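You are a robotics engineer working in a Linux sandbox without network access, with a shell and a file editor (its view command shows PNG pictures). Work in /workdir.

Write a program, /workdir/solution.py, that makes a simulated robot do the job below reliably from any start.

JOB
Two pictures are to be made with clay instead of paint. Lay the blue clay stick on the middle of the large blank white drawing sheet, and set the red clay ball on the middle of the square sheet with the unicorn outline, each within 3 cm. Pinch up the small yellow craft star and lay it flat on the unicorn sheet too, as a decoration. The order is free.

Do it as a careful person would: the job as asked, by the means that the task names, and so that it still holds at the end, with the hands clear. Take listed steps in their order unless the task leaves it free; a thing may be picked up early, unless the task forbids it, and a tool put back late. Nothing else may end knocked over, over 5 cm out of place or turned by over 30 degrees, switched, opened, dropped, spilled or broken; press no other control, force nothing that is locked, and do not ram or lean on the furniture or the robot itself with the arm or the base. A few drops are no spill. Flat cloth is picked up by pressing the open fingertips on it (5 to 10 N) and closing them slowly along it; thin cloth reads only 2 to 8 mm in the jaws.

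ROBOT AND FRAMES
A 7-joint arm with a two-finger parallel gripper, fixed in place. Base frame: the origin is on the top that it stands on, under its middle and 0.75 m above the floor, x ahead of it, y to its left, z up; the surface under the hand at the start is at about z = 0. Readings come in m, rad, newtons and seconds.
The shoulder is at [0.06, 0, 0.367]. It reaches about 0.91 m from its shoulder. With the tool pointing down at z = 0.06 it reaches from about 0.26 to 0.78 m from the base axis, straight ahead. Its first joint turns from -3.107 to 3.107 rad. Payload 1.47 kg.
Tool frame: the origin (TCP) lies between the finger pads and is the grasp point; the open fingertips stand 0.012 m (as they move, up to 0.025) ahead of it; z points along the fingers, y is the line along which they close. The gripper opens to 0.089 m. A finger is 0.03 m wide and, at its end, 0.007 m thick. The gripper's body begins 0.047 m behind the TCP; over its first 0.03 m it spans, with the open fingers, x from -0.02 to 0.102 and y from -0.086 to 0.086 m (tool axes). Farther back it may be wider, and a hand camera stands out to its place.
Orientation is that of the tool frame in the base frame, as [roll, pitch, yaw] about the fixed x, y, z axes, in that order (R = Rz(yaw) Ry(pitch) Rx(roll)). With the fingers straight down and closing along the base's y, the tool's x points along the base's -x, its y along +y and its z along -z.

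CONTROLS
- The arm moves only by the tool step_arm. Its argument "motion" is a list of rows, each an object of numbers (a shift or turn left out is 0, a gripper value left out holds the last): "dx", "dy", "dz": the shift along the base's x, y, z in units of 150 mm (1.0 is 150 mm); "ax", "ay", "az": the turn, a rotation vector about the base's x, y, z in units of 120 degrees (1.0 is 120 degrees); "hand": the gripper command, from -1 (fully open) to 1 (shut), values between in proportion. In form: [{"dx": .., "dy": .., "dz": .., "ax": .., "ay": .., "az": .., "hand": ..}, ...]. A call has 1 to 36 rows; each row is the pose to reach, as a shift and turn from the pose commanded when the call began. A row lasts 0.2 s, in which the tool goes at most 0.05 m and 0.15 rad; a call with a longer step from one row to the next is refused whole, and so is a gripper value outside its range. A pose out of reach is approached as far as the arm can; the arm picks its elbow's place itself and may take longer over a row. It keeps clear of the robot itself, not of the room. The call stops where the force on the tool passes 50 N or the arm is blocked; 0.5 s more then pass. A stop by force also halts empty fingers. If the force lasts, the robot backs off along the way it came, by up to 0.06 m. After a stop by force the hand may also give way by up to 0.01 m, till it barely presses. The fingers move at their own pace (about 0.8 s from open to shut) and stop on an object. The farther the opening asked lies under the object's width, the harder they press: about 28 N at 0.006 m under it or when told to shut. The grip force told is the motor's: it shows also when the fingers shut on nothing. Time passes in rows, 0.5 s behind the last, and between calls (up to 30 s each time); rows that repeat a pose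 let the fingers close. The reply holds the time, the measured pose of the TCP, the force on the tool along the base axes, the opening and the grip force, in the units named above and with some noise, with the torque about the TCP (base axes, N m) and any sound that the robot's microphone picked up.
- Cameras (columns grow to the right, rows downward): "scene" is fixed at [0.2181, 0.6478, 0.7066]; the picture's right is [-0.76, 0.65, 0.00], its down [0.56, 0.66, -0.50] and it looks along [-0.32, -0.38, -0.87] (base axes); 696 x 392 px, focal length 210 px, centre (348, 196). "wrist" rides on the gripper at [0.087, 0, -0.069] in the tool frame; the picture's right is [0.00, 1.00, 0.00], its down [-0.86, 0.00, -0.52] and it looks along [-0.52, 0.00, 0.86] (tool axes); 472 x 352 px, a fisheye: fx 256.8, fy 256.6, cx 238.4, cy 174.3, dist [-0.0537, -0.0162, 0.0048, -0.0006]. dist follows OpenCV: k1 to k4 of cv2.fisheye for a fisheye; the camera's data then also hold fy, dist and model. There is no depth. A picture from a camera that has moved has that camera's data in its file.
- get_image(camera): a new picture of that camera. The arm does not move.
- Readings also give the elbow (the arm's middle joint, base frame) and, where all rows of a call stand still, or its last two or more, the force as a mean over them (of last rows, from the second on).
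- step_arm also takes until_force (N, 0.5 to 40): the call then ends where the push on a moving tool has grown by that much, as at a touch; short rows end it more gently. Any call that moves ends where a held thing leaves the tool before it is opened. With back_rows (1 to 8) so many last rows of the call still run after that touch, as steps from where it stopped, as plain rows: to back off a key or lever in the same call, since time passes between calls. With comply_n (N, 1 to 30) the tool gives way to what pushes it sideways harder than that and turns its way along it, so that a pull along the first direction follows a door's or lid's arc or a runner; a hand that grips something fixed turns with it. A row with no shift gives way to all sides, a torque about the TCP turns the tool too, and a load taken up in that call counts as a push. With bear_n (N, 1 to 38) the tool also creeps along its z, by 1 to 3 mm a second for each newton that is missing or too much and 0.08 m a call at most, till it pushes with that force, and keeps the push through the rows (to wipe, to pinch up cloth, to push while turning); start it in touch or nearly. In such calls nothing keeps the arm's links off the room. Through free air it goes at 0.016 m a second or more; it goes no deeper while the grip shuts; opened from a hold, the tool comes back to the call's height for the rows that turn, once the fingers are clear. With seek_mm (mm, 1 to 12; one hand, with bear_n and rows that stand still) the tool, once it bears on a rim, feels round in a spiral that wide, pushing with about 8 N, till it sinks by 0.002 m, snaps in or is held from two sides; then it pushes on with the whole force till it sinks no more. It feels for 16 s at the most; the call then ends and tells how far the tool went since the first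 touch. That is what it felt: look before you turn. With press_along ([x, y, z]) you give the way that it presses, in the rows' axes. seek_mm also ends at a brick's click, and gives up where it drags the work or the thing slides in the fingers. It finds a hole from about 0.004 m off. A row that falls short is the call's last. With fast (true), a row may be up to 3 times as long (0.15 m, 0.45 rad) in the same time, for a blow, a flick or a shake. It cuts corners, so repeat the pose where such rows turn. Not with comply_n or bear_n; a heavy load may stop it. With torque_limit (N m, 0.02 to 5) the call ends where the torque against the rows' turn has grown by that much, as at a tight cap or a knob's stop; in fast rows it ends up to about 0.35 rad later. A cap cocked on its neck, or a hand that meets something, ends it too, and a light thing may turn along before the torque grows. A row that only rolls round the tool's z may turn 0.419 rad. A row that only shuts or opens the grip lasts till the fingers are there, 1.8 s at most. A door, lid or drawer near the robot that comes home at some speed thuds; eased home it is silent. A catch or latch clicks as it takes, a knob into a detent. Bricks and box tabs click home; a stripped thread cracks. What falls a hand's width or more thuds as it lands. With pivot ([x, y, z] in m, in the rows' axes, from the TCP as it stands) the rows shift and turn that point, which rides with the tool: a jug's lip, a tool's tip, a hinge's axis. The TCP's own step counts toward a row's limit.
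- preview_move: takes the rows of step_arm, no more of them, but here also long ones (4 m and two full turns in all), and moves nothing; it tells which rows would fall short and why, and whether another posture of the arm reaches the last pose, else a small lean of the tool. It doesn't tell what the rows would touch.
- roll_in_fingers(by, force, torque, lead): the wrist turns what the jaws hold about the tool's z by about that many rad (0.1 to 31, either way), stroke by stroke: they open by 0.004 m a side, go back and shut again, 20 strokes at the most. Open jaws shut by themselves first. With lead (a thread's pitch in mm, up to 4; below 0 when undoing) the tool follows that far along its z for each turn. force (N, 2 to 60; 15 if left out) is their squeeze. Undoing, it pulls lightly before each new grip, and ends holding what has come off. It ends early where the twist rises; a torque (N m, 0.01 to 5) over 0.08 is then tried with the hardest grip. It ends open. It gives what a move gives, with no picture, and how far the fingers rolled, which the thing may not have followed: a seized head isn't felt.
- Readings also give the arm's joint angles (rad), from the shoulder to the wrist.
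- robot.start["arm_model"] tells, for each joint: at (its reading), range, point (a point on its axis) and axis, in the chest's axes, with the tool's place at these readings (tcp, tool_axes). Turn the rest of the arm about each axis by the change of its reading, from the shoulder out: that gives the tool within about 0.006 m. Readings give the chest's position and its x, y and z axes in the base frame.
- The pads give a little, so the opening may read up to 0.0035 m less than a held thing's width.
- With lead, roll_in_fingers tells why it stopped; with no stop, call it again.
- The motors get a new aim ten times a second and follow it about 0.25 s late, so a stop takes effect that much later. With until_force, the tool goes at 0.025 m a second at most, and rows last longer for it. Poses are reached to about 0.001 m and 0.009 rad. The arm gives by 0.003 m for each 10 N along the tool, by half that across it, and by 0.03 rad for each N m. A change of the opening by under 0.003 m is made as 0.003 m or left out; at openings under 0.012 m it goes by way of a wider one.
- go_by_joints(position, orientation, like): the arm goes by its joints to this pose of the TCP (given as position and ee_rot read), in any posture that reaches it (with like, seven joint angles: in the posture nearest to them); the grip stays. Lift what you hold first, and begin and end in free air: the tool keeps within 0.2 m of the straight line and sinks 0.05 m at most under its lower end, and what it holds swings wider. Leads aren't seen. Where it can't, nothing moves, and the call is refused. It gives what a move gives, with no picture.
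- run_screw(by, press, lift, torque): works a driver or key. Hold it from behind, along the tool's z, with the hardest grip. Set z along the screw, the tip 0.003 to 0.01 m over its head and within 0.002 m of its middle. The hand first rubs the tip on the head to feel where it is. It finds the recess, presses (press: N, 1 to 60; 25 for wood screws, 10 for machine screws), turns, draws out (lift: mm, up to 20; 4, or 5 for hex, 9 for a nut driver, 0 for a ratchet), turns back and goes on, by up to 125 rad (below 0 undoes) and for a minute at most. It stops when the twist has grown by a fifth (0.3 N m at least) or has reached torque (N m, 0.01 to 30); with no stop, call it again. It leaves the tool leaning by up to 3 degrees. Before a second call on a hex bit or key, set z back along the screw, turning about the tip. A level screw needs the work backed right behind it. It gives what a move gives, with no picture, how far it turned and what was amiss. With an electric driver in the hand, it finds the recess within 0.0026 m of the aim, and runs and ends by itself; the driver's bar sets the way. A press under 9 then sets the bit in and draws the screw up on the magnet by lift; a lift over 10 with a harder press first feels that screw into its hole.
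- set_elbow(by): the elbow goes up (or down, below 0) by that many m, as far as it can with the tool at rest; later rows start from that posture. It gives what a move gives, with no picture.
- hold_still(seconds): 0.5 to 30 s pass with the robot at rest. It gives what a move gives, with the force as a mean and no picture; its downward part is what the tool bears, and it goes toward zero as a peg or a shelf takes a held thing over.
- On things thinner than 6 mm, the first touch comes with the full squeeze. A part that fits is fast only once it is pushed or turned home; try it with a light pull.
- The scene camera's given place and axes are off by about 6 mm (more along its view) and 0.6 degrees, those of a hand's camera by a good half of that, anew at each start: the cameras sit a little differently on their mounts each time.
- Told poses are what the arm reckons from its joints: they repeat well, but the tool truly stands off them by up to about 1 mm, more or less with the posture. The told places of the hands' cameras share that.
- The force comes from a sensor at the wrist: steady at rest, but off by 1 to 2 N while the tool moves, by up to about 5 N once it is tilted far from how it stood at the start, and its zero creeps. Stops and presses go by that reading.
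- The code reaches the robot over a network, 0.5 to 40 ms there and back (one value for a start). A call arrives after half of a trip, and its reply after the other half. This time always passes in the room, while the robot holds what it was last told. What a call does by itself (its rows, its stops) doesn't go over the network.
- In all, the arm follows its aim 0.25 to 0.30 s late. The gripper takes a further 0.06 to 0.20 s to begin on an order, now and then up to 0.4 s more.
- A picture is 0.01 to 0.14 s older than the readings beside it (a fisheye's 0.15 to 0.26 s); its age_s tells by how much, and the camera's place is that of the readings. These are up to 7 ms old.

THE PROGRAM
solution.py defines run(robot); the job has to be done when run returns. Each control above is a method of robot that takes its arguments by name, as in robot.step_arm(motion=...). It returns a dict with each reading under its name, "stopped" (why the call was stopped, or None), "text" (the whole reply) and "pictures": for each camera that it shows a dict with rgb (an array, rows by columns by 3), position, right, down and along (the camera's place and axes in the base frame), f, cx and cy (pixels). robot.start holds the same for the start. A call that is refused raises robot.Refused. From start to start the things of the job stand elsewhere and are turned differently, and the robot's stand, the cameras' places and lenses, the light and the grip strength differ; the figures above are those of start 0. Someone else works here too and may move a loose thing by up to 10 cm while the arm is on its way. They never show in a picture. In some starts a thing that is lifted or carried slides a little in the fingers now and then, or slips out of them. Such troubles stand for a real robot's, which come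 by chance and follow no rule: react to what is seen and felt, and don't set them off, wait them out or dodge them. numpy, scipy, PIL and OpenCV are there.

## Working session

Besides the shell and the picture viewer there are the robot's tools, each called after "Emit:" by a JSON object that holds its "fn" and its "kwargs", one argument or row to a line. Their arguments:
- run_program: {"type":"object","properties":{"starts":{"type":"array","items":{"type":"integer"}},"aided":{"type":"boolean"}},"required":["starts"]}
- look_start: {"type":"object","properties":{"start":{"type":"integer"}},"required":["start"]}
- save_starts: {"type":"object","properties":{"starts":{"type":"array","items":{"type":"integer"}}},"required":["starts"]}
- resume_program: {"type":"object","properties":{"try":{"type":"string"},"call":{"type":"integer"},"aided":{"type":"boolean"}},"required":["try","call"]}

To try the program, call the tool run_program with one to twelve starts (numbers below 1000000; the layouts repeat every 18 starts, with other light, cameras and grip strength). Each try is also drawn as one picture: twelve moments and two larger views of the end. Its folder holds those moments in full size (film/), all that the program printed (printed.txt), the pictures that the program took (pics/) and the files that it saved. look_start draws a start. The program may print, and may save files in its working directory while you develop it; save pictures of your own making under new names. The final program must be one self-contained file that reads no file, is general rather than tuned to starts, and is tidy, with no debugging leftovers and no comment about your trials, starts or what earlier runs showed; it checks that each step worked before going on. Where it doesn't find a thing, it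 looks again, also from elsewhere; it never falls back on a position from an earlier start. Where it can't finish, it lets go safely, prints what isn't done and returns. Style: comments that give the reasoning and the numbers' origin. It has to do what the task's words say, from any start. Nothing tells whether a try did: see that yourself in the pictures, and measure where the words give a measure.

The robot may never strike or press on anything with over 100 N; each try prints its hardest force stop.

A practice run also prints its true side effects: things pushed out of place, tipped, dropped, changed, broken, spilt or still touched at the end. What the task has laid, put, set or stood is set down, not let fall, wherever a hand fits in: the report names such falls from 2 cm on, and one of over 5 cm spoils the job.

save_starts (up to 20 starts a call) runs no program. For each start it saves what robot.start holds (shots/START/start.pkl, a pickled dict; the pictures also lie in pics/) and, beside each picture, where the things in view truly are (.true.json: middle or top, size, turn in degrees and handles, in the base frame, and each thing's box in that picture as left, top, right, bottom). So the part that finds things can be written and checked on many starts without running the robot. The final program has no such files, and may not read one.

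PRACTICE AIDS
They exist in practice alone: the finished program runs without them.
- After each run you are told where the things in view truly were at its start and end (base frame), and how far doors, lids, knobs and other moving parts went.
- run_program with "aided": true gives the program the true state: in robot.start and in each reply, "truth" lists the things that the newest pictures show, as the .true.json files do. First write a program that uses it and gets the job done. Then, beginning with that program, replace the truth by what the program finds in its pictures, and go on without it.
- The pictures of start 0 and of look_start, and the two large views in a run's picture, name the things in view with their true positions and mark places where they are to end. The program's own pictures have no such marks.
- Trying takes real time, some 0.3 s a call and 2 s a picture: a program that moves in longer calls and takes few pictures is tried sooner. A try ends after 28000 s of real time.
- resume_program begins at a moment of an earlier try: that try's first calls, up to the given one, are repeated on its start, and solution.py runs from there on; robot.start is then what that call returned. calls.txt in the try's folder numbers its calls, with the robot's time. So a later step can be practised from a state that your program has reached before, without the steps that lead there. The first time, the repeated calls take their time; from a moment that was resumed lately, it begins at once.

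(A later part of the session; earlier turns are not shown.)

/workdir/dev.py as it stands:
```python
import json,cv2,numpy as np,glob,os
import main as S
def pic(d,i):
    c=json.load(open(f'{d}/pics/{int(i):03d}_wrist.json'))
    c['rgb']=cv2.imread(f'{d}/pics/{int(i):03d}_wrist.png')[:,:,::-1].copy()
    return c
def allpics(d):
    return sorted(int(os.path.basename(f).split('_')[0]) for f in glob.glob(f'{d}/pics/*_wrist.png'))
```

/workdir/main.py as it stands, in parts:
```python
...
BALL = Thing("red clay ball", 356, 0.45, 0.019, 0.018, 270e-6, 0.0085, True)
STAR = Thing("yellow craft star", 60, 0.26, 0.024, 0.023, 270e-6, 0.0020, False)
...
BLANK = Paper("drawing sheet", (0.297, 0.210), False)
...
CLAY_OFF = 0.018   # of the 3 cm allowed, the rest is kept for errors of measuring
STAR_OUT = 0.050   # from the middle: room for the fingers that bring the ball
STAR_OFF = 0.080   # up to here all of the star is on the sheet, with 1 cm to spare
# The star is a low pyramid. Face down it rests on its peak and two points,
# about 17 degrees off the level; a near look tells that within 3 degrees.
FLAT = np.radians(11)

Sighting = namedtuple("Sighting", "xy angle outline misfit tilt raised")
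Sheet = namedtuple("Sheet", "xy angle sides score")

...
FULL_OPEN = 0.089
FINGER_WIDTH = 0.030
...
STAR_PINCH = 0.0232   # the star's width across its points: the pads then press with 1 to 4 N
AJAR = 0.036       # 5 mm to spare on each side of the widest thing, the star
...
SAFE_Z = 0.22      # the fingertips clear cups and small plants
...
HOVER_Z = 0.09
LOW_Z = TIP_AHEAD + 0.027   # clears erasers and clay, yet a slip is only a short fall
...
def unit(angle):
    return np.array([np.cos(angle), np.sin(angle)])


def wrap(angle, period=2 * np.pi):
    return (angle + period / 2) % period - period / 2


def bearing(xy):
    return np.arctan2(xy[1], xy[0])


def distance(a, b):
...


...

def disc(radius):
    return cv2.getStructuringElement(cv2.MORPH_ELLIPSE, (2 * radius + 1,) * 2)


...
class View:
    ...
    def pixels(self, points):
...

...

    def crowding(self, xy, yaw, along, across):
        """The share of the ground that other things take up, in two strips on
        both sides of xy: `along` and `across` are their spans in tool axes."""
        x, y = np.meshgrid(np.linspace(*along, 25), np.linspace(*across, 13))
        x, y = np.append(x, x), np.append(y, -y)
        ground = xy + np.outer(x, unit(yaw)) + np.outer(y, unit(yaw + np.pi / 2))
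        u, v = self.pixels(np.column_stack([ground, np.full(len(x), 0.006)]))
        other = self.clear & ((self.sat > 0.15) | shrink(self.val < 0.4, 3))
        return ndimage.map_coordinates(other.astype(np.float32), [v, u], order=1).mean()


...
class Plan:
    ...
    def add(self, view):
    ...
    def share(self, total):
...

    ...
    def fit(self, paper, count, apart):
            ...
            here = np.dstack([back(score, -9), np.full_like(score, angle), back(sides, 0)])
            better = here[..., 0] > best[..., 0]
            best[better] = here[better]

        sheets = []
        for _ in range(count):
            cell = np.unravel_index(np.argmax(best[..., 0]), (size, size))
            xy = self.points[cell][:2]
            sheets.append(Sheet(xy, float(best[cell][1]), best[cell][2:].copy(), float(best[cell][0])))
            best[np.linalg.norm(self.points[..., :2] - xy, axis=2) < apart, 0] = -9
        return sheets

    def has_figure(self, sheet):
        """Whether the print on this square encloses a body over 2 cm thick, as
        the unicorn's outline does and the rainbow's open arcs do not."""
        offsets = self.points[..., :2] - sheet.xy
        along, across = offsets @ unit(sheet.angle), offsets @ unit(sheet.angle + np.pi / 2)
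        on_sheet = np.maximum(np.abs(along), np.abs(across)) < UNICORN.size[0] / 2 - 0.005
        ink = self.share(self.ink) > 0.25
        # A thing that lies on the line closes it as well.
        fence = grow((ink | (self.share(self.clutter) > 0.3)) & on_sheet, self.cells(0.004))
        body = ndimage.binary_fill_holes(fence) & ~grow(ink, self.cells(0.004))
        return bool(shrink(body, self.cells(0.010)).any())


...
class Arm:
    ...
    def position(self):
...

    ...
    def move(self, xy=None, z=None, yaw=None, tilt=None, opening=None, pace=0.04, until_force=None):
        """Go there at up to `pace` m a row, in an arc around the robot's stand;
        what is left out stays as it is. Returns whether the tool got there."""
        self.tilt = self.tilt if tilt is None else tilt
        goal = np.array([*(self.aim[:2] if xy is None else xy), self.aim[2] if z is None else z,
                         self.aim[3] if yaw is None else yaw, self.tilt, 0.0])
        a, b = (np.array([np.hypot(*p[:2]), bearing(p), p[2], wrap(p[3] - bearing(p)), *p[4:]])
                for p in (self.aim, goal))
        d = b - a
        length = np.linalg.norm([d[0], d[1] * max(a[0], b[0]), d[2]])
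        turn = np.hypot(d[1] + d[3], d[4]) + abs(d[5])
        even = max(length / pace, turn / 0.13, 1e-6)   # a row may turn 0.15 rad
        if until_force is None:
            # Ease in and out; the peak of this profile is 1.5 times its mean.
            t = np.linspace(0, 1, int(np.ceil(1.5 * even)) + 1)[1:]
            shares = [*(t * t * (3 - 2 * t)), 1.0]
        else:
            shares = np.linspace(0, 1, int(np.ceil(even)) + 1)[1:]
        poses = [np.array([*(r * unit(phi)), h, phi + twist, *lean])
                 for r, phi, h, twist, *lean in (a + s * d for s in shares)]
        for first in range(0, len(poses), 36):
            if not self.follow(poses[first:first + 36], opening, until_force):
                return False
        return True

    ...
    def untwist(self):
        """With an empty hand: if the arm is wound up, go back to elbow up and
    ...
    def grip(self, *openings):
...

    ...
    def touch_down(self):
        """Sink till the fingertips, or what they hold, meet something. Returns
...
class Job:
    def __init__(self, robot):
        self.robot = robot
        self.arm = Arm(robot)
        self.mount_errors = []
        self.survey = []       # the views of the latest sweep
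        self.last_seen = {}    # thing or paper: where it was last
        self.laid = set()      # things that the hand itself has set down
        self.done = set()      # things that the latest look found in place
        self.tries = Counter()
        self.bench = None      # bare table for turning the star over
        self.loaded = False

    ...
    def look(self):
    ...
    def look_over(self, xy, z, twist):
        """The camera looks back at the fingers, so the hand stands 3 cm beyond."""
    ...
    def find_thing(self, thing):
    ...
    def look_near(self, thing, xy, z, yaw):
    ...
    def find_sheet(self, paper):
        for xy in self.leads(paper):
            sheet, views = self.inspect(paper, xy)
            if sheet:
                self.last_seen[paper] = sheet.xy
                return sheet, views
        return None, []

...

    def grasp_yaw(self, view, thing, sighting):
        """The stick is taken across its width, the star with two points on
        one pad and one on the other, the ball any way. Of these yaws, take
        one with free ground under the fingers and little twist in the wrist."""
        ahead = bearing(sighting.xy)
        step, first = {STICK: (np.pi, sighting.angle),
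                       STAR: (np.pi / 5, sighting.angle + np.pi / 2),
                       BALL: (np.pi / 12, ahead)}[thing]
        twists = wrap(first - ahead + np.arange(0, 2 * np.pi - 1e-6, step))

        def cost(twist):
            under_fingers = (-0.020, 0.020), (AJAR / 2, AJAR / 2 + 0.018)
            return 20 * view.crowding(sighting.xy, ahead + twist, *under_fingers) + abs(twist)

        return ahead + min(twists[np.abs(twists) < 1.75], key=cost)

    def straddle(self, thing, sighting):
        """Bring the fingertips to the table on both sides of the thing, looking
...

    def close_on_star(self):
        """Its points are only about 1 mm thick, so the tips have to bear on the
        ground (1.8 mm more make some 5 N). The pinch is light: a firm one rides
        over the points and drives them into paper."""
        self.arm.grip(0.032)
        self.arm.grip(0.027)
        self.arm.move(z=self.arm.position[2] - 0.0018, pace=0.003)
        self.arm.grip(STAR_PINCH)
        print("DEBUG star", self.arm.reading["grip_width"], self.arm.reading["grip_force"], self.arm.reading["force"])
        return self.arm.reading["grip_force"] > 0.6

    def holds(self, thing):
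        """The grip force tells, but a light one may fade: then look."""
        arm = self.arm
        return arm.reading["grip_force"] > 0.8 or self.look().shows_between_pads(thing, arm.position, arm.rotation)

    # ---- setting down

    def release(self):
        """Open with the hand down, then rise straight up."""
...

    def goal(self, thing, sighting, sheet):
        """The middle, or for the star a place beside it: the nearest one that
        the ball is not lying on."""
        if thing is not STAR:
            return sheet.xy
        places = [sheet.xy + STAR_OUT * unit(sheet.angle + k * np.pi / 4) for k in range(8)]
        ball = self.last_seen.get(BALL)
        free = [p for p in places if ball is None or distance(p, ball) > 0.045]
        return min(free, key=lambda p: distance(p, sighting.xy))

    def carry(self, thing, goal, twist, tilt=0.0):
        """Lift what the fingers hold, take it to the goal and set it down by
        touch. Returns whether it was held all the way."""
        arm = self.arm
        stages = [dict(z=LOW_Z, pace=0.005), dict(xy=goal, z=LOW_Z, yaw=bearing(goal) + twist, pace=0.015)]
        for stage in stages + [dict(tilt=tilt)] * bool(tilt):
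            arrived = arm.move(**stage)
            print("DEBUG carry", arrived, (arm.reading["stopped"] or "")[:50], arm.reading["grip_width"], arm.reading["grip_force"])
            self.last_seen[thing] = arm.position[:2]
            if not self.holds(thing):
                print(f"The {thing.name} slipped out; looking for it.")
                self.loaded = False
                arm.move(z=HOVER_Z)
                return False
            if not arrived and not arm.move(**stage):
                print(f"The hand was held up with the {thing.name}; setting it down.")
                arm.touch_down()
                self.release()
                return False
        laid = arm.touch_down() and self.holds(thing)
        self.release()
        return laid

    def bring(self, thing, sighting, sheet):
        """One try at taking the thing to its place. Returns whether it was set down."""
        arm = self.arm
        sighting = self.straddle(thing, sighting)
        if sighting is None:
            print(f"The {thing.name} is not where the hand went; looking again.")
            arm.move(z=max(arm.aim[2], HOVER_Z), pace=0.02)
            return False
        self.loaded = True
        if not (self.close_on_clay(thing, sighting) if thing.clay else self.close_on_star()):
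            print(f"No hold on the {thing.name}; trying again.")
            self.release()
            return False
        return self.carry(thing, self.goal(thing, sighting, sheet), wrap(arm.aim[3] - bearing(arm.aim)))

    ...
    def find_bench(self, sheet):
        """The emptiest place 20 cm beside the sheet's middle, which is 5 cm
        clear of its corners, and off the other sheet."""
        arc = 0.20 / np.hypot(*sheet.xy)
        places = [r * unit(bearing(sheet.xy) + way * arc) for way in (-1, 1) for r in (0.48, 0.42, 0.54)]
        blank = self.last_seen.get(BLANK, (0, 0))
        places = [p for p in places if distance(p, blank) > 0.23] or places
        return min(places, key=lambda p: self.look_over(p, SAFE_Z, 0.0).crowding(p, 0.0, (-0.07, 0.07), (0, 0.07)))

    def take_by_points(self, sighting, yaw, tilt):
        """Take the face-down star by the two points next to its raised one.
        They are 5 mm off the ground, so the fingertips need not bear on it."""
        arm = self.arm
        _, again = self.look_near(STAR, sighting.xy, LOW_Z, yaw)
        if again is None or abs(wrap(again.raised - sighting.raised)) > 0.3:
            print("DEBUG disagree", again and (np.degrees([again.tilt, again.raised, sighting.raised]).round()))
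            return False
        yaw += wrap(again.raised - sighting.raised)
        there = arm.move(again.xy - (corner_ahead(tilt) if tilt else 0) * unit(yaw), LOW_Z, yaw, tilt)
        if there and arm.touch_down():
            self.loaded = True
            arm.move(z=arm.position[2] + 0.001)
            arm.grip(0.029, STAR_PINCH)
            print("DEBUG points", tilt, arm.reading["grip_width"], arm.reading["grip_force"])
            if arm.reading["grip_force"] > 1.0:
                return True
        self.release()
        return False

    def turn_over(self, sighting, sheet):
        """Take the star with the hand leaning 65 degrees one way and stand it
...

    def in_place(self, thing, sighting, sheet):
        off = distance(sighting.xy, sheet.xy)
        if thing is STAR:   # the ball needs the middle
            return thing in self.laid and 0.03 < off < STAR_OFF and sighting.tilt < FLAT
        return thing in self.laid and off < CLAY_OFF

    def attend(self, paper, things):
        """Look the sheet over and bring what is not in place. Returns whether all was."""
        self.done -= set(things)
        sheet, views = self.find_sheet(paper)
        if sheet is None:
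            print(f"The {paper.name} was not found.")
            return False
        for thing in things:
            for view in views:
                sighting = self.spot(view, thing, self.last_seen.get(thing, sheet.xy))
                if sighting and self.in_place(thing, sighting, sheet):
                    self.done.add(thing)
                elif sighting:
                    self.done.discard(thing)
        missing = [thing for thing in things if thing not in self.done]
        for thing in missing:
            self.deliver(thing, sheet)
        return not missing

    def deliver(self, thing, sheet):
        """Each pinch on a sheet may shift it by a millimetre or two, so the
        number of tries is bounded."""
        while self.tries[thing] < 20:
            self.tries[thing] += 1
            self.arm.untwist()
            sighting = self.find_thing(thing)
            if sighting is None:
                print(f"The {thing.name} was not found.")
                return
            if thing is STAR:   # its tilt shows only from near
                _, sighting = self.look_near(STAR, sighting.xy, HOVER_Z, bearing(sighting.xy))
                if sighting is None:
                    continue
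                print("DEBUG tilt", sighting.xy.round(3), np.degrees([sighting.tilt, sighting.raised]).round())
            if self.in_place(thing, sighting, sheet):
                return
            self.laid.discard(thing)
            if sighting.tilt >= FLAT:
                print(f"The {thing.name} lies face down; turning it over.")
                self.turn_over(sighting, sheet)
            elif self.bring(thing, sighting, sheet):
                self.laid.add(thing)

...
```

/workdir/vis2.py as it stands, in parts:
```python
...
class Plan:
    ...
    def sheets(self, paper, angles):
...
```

```bash
cd /workdir && grep -n "get_image\|go_by" runs/026_start6/calls.txt | sed -n '12,22p' | tr '\n' ' '; cat > exp_d.py <<'E'


def star(job):
    T = job.robot.get_image(camera="wrist")["truth"]
    t = [t for t in T if t["name"] == "craft star" and t["centre"][1] > -0.1]
    return (t[0]["centre"], t[0]["tilt"]) if t else None


def run(robot):
    job = Job(robot); arm = job.arm
    arm.move(z=SAFE_Z, opening=FULL_OPEN); job.look()
    job.last_seen[STAR] = np.array([0.355, 0.014]); job.last_seen[BLANK] = np.array([0.028, 0.58])
    sheet = Sheet(np.array([0.297, 0.311]), np.radians(48), None, 3)
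    def paper(xy):
        d = xy - sheet.xy
        return max(abs(d @ unit(sheet.angle)), abs(d @ unit(sheet.angle + np.pi / 2))) < 0.115
    n = Counter(); s = None
    for k in range(64):
        if s is None:
            arm.untwist(); s = job.find_thing(STAR)
            if s is None: break
        _, s = job.look_near(STAR, s.xy, HOVER_Z, bearing(s.xy))
        if s is None: continue
        if s.tilt > FLAT:
            job.turn_over(s, sheet); print("turn", star(job)); s = None; continue
        s = job.straddle(STAR, s)
        if s is None: arm.move(z=HOVER_Z); print("nostraddle"); continue
        on = paper(s.xy); n[on] += 1
        var = ("BD" if on else "ABD")[n[on] % (2 if on else 3)]
        log = [f"z{arm.position[2]*1000:.1f} F{arm.reading['force'][2]}"]
        def g(*w):
            arm.grip(*w); r = arm.reading; log.append(f"{r['grip_width']*1000:.1f}/{r['grip_force']}/F{r['force'][2]}")
        if var == "A": g(0.029, 0.021)
        if var == "B": g(0.029, STAR_PINCH)
        if var == "D":
            g(0.027); arm.move(z=arm.position[2] - 0.001, pace=0.003); g(STAR_PINCH)
        goal = np.array([0.40, 0.08]) if on else sheet.xy + 0.05 * unit(-1.5)
        if arm.reading["grip_force"] < 0.6:
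            job.release(); res = "MISS"
        else:
            res = "ok" if job.carry(STAR, goal, wrap(arm.aim[3] - bearing(arm.aim))) else "LOST"
        print(var, "paper" if on else "table", *log, res, *([] if res == "ok" else [arm.position[:2].round(2), star(job)]))
        s = s._replace(xy=job.last_seen[STAR])
E
cat main.py exp_d.py | grep -v 'print("DEBUG \(carry\|down\|star\|points\)' | sed 's/print("DEBUG stop".*/print("  stop", self.reading["stopped"][11:30], self.position[2])/; s/print(f"The {thing.name} slipped out; looking for it.")/pass/' > solution.py; python3 -c "import solution"
```

```text
41:41 68.1 s get_image 44:44 75.2 s get_image 46:46 79.4 s get_image 49:49 85.1 s get_image 51:51 87.1 s get_image 53:53 88.1 s get_image 55:55 89.5 s get_image 58:58 92.8 s get_image 64:64 98.8 s get_image 67:67 107.3 s get_image 70:70 110.5 s get_image 
```

Emit:
{"fn": "resume_program", "kwargs": {
  "try": "026_start6",
  "call": 6,
  "aided": true
}}

```text
start 6: the program ran to its end; ended at 1201 s after 910 calls; force stops 4, the hardest at 64 N; side effects: none; picture: runs/027_start6/film.png
truly, at the start (base frame, m): clay stick middle [0.212, 0.467, 0.005]; drawing sheet middle [0.028, 0.58, 0.0], its own corners [[0.076, 0.405, 0.0], [0.21, 0.567, 0.0], [-0.019, 0.756, 0.0], [-0.153, 0.594, 0.0]], 100% lying open; clay ball middle [0.438, 0.241, 0.008]; unicorn outline sheet middle [0.297, 0.311, 0.0], its own corners [[0.149, 0.303, 0.001], [0.305, 0.163, 0.0], [0.445, 0.319, 0.0], [0.289, 0.46, 0.0]], 100% lying open; craft star middle [0.353, 0.014, 0.003], turned -156.0 degrees; pale paper sheet middle [0.07, 0.233, 0.0], its own corners [[0.034, 0.055, 0.001], [0.226, 0.14, 0.001], [0.105, 0.411, 0.0], [-0.086, 0.326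, 0.0]], 100% lying open; paper sheet middle [0.076, 0.202, 0.0], its own corners [[0.043, 0.023, 0.0], [0.233, 0.112, 0.0], [0.108, 0.381, 0.0], [-0.082, 0.292, 0.0]], 100% lying open; paper sheet middle [0.006, 0.146, 0.001], its own corners [[-0.123, 0.017, 0.0], [0.084, -0.018, 0.0], [0.134, 0.274, 0.001], [-0.073, 0.31, 0.001]], 100% lying open; paper sheet middle [-0.026, 0.216, 0.001], its own corners [[-0.013, 0.034, 0.0], [0.149, 0.168, 0.001], [-0.041, 0.395, 0.008], [-0.202, 0.263, 0.001]], 100% lying open; paper sheet middle [-0.088, 0.187, 0.0], its own corners [[-0.082, 0.006, 0.0], [0.085, 0.132, 0.001], [-0.094, 0.369, 0.0], [-0.261, 0.242, 0.0]], 100% lying open
truly, at the end (base frame, m): clay stick middle [0.212, 0.467, 0.005]; drawing sheet middle [0.028, 0.58, 0.0], its own corners [[0.076, 0.405, 0.0], [0.21, 0.567, 0.0], [-0.019, 0.756, 0.0], [-0.153, 0.594, 0.0]], 100% lying open; clay ball middle [0.437, 0.239, 0.008]; unicorn outline sheet middle [0.311, 0.299, 0.002], its own corners [[0.168, 0.337, 0.005], [0.271, 0.157, 0.001], [0.454, 0.26, 0.0], [0.35, 0.442, 0.0]], 100% lying open; craft star middle [0.394, 0.09, 0.003], turned -116.0 degrees; eraser middle [0.587, -0.021, 0.006], turned -45.0 degrees; pencil tin lid middle [0.432, -0.148, 0.017], turned to -0.0 degrees (shut 0.0, open 115.0); pencil tin middle [0.435, -0.145, 0.008], turned -45.0 degrees; small rolling pin middle [0.333, -0.218, 0.015], turned -42.0 degrees; clay ball middle [0.22, -0.203, 0.012]; paper sheet middle [0.076, 0.202, 0.0], its own corners [[0.043, 0.023, 0.0], [0.233, 0.112, 0.0], [0.108, 0.381, 0.0], [-0.082, 0.292, 0.0]], 100% lying open; pale paper sheet middle [0.07, 0.233, 0.0], its own corners [[0.034, 0.055, 0.001], [0.226, 0.14, 0.001], [0.105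, 0.411, 0.0], [-0.086, 0.326, 0.0]], 100% lying open; clay ball middle [0.196, -0.225, 0.013]; rainbow outline sheet middle [0.725, -0.138, 0.0], its own corners [[0.576, -0.132, 0.0], [0.72, -0.286, 0.0], [0.873, -0.143, 0.0], [0.73, 0.011, 0.0]], 100% lying open; rubber stamp middle [0.594, -0.268, 0.039], turned -35.0 degrees; clay ball middle [0.177, -0.252, 0.013]
truly, parts that move: pencil tin lid turns from 0 (shut) to 115 (open) degrees: -0 at the start, -0 to -0 on the way, -0 at the end
r z25.5 F1.1 26.3/1.3/F2.2 23.0/2.0/F4.3 LOST [0.3  0.26] ([0.295, 0.258, 0.007], 10)
  stop row 1: the force on 0.0288
B paper z25.6 F1.2 24.8/21.9/F4.1 LOST [0.4  0.08] ([0.297, 0.254, 0.007], 8)
D paper z25.4 F1.6 26.6/0.6/F2.8 22.7/2.2/F4.9 LOST [0.3  0.25] ([0.301, 0.253, 0.006], 14)
turn ([0.305, 0.252, 0.008], 4)
B paper z25.3 F1.5 23.0/1.3/F3.8 LOST [0.3  0.25] ([0.305, 0.253, 0.007], 1)
D paper z25.6 F0.9 25.6/0.9/F2.3 23.0/2.7/F4.5 LOST [0.3  0.25] ([0.302, 0.256, 0.007], 8)
B paper z25.5 F1.0 22.7/1.2/F3.6 LOST [0.3  0.26] ([0.3, 0.258, 0.007], 10)
turn ([0.292, 0.259, 0.006], 9)
DEBUG disagree [   8. -138.  -68.]
turn ([0.292, 0.259, 0.006], 9)
DEBUG disagree [   8. -138.  -68.]
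turn ([0.292, 0.259, 0.006], 9)
DEBUG disagree [   8. -138.  -68.]
turn ([0.292, 0.259, 0.006], 9)
DEBUG disagree [   9. -138.  -68.]
turn ([0.292, 0.259, 0.006], 9)
DEBUG disagree [   9. -138.  -68.]
turn ([0.292, 0.259, 0.006], 9)
DEBUG disagree [   8. -138.  -68.]
turn ([0.292, 0.259, 0.006], 9)
DEBUG disagree [   7. -138.  -68.]
turn ([0.292, 0.259, 0.006], 9)
DEBUG disagree [   8. -137.  -68.]
turn ([0.292, 0.259, 0.006], 9)
DEBUG disagree [   9. -138.  -68.]
turn ([0.292, 0.259, 0.006], 9)
DEBUG disagree [   9. -138.  -68.]
turn ([0.292, 0.259, 0.006], 9)
DEBUG disagree [   9. -138.  -68.]
turn ([0.292, 0.259, 0.006], 9)
DEBUG disagree [   7. -138.  -69.]
turn ([0.292, 0.259, 0.006], 9)
DEBUG disagree [   9. -138.  -68.]
turn ([0.292, 0.259, 0.006], 9)
DEBUG disagree [   9. -138.  -68.]
turn ([0.292, 0.259, 0.006], 9)
  stop row 6: the held thi 0.0421
D paper z25.3 F0.8 25.9/0.2/F1.8 24.5/24.3/F3.2 LOST [0.29 0.26] ([0.293, 0.261, 0.006], 10)
B paper z25.4 F0.5 21.6/0.6/F2.8 LOST [0.29 0.26] ([0.284, 0.286, 0.003], 160)
turn ([0.395, 0.14, 0.002], 162)
turn ([0.402, 0.132, 0.003], 0)
B table z24.3 F1.1 24.5/10.0/F3.9 ok
D paper z25.4 F1.3 26.6/0.7/F2.5 22.3/1.5/F4.5 LOST [0.3  0.26] ([0.296, 0.263, 0.007], 1)
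B paper z25.6 F0.7 22.3/0.4/F2.9 MISS [0.3  0.26] ([0.299, 0.26, 0.007], 15)
turn ([0.3, 0.252, 0.008], 14)
turn ([0.297, 0.247, 0.008], 14)
turn ([0.294, 0.242, 0.007], 14)
turn ([0.295, 0.242, 0.007], 13)
turn ([0.296, 0.236, 0.006], 11)
turn ([0.299, 0.239, 0.005], 8)
D paper z25.3 F1.0 25.9/1.0/F1.8 23.0/0.1/F0.8 MISS [0.3  0.24] ([0.303, 0.236, 0.005], 7)
B paper z25.3 F1.1 23.8/0.2/F3.7 MISS [0.3  0.24] ([0.302, 0.232, 0.004], 5)
  stop row 19: the held th 0.0519
D paper z25.1 F1.5 25.6/0.6/F2.2 24.8/18.9/F4.4 LOST [0.4  0.08] ([0.394, 0.09, 0.003], 0)
```

```bash
cd /workdir && head -32 runs/027_start6/printed.txt | cut -c1-120; python3 - <<'E'
from dev import *
d='runs/027_start6'
P=allpics(d); print(len(P))
low=[i for i in P if pic(d,i)['position'][2]<0.125]
print(low[:150])
E
```

```text
B table z24.4 F0.4 24.5/2.8/F0.5 ok
  stop row 1: the held thi 0.0306
D paper z25.4 F1.1 27.4/0.1/F1.9 23.0/0.0/F0.3 MISS [0.3  0.26] ([0.297, 0.263, 0.003], 0)
B paper z25.3 F1.0 22.7/0.1/F4.3 MISS [0.3  0.26] ([0.297, 0.264, 0.003], 0)
  stop row 8: the held thi 0.0516
D paper z25.3 F0.8 25.9/0.4/F2.1 24.5/24.1/F3.2 LOST [0.34 0.22] ([0.318, 0.239, 0.003], 0)
B paper z25.4 F1.0 24.5/17.9/F3.0 ok
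  stop row 3: the held thi 0.0292
D table z24.2 F1.1 27.4/0.1/F2.4 24.5/22.5/F3.5 LOST [0.3  0.26] ([0.397, 0.084, 0.003], 0)
A table z24.4 F1.0 24.5/19.0/F3.8 ok
  stop row 5: the held thi 0.0363
D paper z25.3 F1.3 27.4/0.7/F2.3 23.8/2.2/F4.4 LOST [0.4  0.08] ([0.296, 0.261, 0.006], 17)
turn ([0.297, 0.26, 0.003], 0)
  stop row 4: the held thi 0.0353
B paper z25.6 F1.1 22.0/3.5/F3.0 LOST [0.4  0.08] ([0.297, 0.26, 0.003], 0)
D paper z25.4 F1.3 25.6/0.1/F3.0 23.0/1.8/F4.8 ok
  stop row 2: the held thi 0.0274
B table z24.4 F1.0 24.5/1.7/F0.6 ok
B paper z25.3 F1.1 22.7/1.1/F3.2 LOST [0.3  0.26] ([0.294, 0.257, 0.006], 11)
  stop row 14: the held th 0.0516
D paper z25.2 F1.1 25.6/0.1/F1.8 24.8/24.7/F7.0 LOST [0.37 0.15] ([0.361, 0.161, 0.003], 0)
D table z24.4 F2.3 26.6/0.2/F1.0 24.5/3.0/F3.6 ok
turn ([0.395, 0.141, 0.003], 0)
  stop row 7: the held thi 0.0514
A table z24.4 F1.1 24.5/19.2/F3.7 LOST [0.37 0.19] ([0.362, 0.172, 0.003], 0)
B table z24.5 F1.2 24.5/3.2/F2.4 ok
  stop row 10: the held th 0.0519
B paper z25.2 F1.4 23.0/3.2/F5.4 LOST [0.35 0.19] ([0.329, 0.203, 0.003], 163)
turn ([0.394, 0.144, 0.003], 162)
turn ([0.393, 0.132, 0.003], 0)
  stop row 2: the held thi 0.0268
D table z24.5 F2.1 26.3/0.0/F2.1 24.5/23.8/F0.5 LOST [0.3  0.26] ([0.393, 0.134, 0.003], 0)
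320
[19, 23, 39, 43, 58, 61, 74, 77, 85, 93, 97, 113, 116, 122, 126, 137, 140, 155, 159, 165, 168, 205, 222, 226, 229, 232, 252, 255, 262, 272, 276, 290, 293, 296, 305, 308, 314, 322, 326, 340, 360, 363, 368, 376, 379, 393, 396, 400, 406, 415, 426, 438, 447, 450, 455, 458, 469, 472, 485, 488, 494, 502, 505, 508, 511, 530, 533, 538, 544, 563, 566, 569, 577, 580, 585, 594, 597, 600, 606, 621, 622, 628, 629, 635, 636, 642, 643, 652, 653, 659, 660, 666, 667, 673, 674, 681, 682, 690, 691, 697, 698, 704, 705, 712, 713, 719, 720, 730, 733, 738, 746, 749, 752, 759, 776, 789, 797, 800, 813, 817, 822, 830, 833, 842, 856, 873, 887, 894, 902, 916, 934, 938, 951, 954, 965, 968, 974]
```

View /workdir/runs/027_start6/film.png

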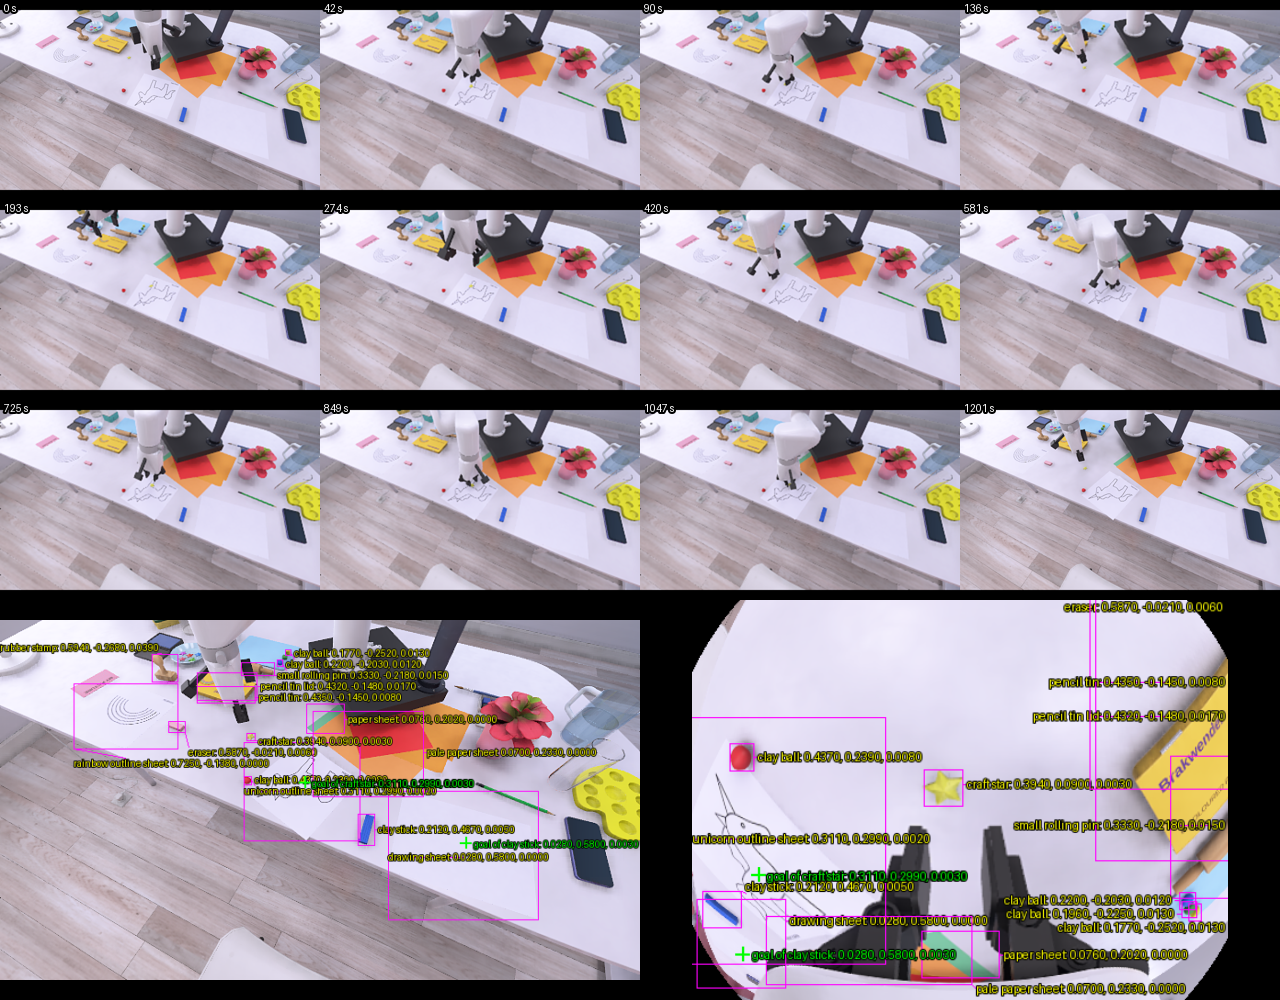

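```bash
cd /workdir && grep -c "the force on" runs/027_start6/printed.txt; grep -A1 "the force on" runs/027_start6/printed.txt | cut -c1-100; python3 - <<'E'
s=open('main.py').read()
def rep(a,b):
    global s
    assert s.count(a)==1,(s.count(a),a)
    s=s.replace(a,b)
def between(a,b,new):
    global s
    i=s.index(a); j=s.index(b,i)
    s=s[:i]+new+s[j:]
rep('''STAR_OFF = 0.080   # up to here all of the star is on the sheet, with 1 cm to spare
''','')
rep('''Sheet = namedtuple("Sheet", "xy angle sides score")''','''Sheet = namedtuple("Sheet", "xy angle size sides score")''')
rep("Sheet(xy, float(best[cell][1]), best[cell][2:].copy(),","Sheet(xy, float(best[cell][1]), paper.size, best[cell][2:].copy(),")
rep('''def disc(radius):''','''def inset(points, sheet):
    """How far these points lie inside the sheet's edges; below 0 outside."""
    axes = np.array([unit(sheet.angle), unit(sheet.angle + np.pi / 2)])
    return (np.array(sheet.size) / 2 - np.abs((points - sheet.xy) @ axes.T)).min(-1)


def strips(xy, yaw, along, across):
    """Points that fill two strips, mirrored about the line through xy at this yaw."""
    x, y = np.meshgrid(np.linspace(*along, 25), np.linspace(*across, 13))
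    return xy + np.outer(np.append(x, x), unit(yaw)) + np.outer(np.append(y, -y), unit(yaw + np.pi / 2))


def disc(radius):''')
between("    def crowding(self","        other = self.clear",'''    def crowding(self, ground):
        """The share of these points of the table that other things take up."""
        u, v = self.pixels(np.column_stack([ground, np.full(len(ground), 0.006)]))
''')
between("        offsets = self.points[..., :2] - sheet.xy","        ink = self.share(self.ink) > 0.25",'''        on_sheet = inset(self.points[..., :2], sheet) > 0.005
''')
rep('''        self.laid = set()      # things that the hand itself has set down
''','''        self.sheets = {}       # paper: its latest fit
        self.laid = set()      # things that the hand itself has brought
''')
rep('''                self.last_seen[paper] = sheet.xy
''','''                self.last_seen[paper], self.sheets[paper] = sheet.xy, sheet
''')
rep('''one with free ground under the fingers and little twist in the wrist."""''','''one with free ground under the fingers and little twist in the wrist.
        For the thin star, a sheet under a finger is in the way too."""''')
between("            under_fingers = ","        return ahead + min(",'''            ground = strips(sighting.xy, ahead + twist, (-0.020, 0.020), (AJAR / 2, AJAR / 2 + 0.018))
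            paper = 0 if thing.clay else np.mean(self.on_paper(ground))
            return 20 * view.crowding(ground) + 10 * paper + abs(twist)

''')
rep('''    def grasp_yaw(self''','''    def on_paper(self, points, margin=0.0):
        return np.any([inset(points, sheet) > -margin for sheet in self.sheets.values()], axis=0)

    def grasp_yaw(self''')
between("    def close_on_star(self):","    def holds(",'''    def close_on_star(self):
        """Its points are only about 1 mm thick, so the tips stay on the ground.
        The pinch is light, as a firm one rides up their slopes. Paper holds the
        tips off the points, so there they bear on it (1.8 mm more make 5 N).
        That tends to ruck the sheet, so such a try counts fivefold."""
        arm = self.arm
        if self.on_paper(arm.position[:2], FINGER_WIDTH / 2):
            self.tries[STAR] += 4
            arm.grip(0.032)
            arm.grip(0.027)
            arm.move(z=arm.position[2] - 0.0018, pace=0.003)
            arm.grip(STAR_PINCH)
        else:
            arm.grip(0.029, STAR_PINCH)
        print("DEBUG star", self.arm.reading["grip_width"], self.arm.reading["grip_force"], self.arm.reading["force"])
        return arm.reading["grip_force"] > 0.6

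''')
between("    def goal(self","    def bring(",'''    def goal(self, thing, sighting, sheet):
        """The sheet's middle, or for the star the nearest free place beside it."""
        if thing is STAR:
            places = [sheet.xy + STAR_OUT * unit(sheet.angle + k * np.pi / 4) for k in range(8)]
            free = [p for p in places if distance(p, self.last_seen.get(BALL, (0, 0))) > 0.045]
            return min(free, key=lambda p: distance(p, sighting.xy))
        # If the star has come to lie near the middle, the clay gives way a little.
        off = sheet.xy - self.last_seen.get(STAR, (0, 0))
        return sheet.xy + np.clip(0.035 - np.hypot(*off), 0, CLAY_OFF - 0.005) * unit(bearing(off))

    def carry(self, thing, goal, twist, tilt=0.0):
        """Lift what the fingers hold, take it to the goal and set it down by
        touch. Returns whether it was held all the way."""
        arm = self.arm
        stages = [dict(z=LOW_Z, pace=0.005), dict(xy=goal, z=LOW_Z, yaw=bearing(goal) + twist, pace=0.015)]
        for stage in stages + [dict(tilt=tilt)] * bool(tilt):
            # A thing that only shifts in the fingers may cut a move short.
            arrived = arm.move(**stage) or self.holds(thing) and arm.move(**stage)
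            print("DEBUG carry", arrived, arm.reading["grip_width"], arm.reading["grip_force"])
            self.last_seen[thing] = arm.position[:2]
            if not self.holds(thing):
                print(f"The {thing.name} slipped out; looking for it.")
                if thing is STAR:   # if it lies well on the sheet, another pinch would only do harm
                    self.laid.add(STAR)
                self.loaded = False
                arm.move(z=HOVER_Z)
                return False
            if not arrived:
                print(f"The hand was held up with the {thing.name}; setting it down.")
                break
        laid = arm.touch_down() and arrived and self.holds(thing)
        self.release()
        return laid

''')
between("        blank = self.last_seen.get(BLANK","    def take_by_points",'''        places = [p for p in places if not self.on_paper(p, 0.04)] or places

        def crowding(place):
            return self.look_over(place, SAFE_Z, 0.0).crowding(strips(place, 0.0, (-0.07, 0.07), (0, 0.07)))

        return min(places, key=crowding)

''')
between("    def in_place(","    def attend(",'''    def in_place(self, thing, sighting, sheet):
        if thing not in self.laid:
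            return False
        if thing is STAR:
            return inset(sighting.xy, sheet) > STAR.length / 2 and sighting.tilt < FLAT
        return distance(sighting.xy, sheet.xy) < CLAY_OFF

''')
rep('''        missing = [thing for thing in things if thing not in self.done]
''','''        missing = [thing for thing in things if thing not in self.done and self.tries[thing] < TRIES]
''')
rep('''Returns whether all was."""''','''Returns whether
        there was nothing to do."""''')
rep('''        """Each pinch on a sheet may shift it by a millimetre or two, so the
        number of tries is bounded."""
        while self.tries[thing] < 20:
''','''        """Try till the thing is seen in place."""
        while self.tries[thing] < TRIES:
''')
rep('''
Sighting = namedtuple''','''TRIES = 24         # for each thing; a star that has fallen face down takes five

Sighting = namedtuple''')
import re
s=re.sub(r'print\("DEBUG stop".*','print("DEBUG stop", self.reading["t"], self.reading["stopped"][:45], self.position)',s)
s=re.sub(r'\n *print\("DEBUG sheet".*','',s)
open('main.py','w').write(s)
E
grep -v 'DEBUG carry' main.py > solution.py && python3 -c "import solution"
```

```text
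1
  stop row 1: the force on 0.0288
B paper z25.6 F1.2 24.8/21.9/F4.1 LOST [0.4  0.08] ([0.297, 0.254, 0.007], 8)
```

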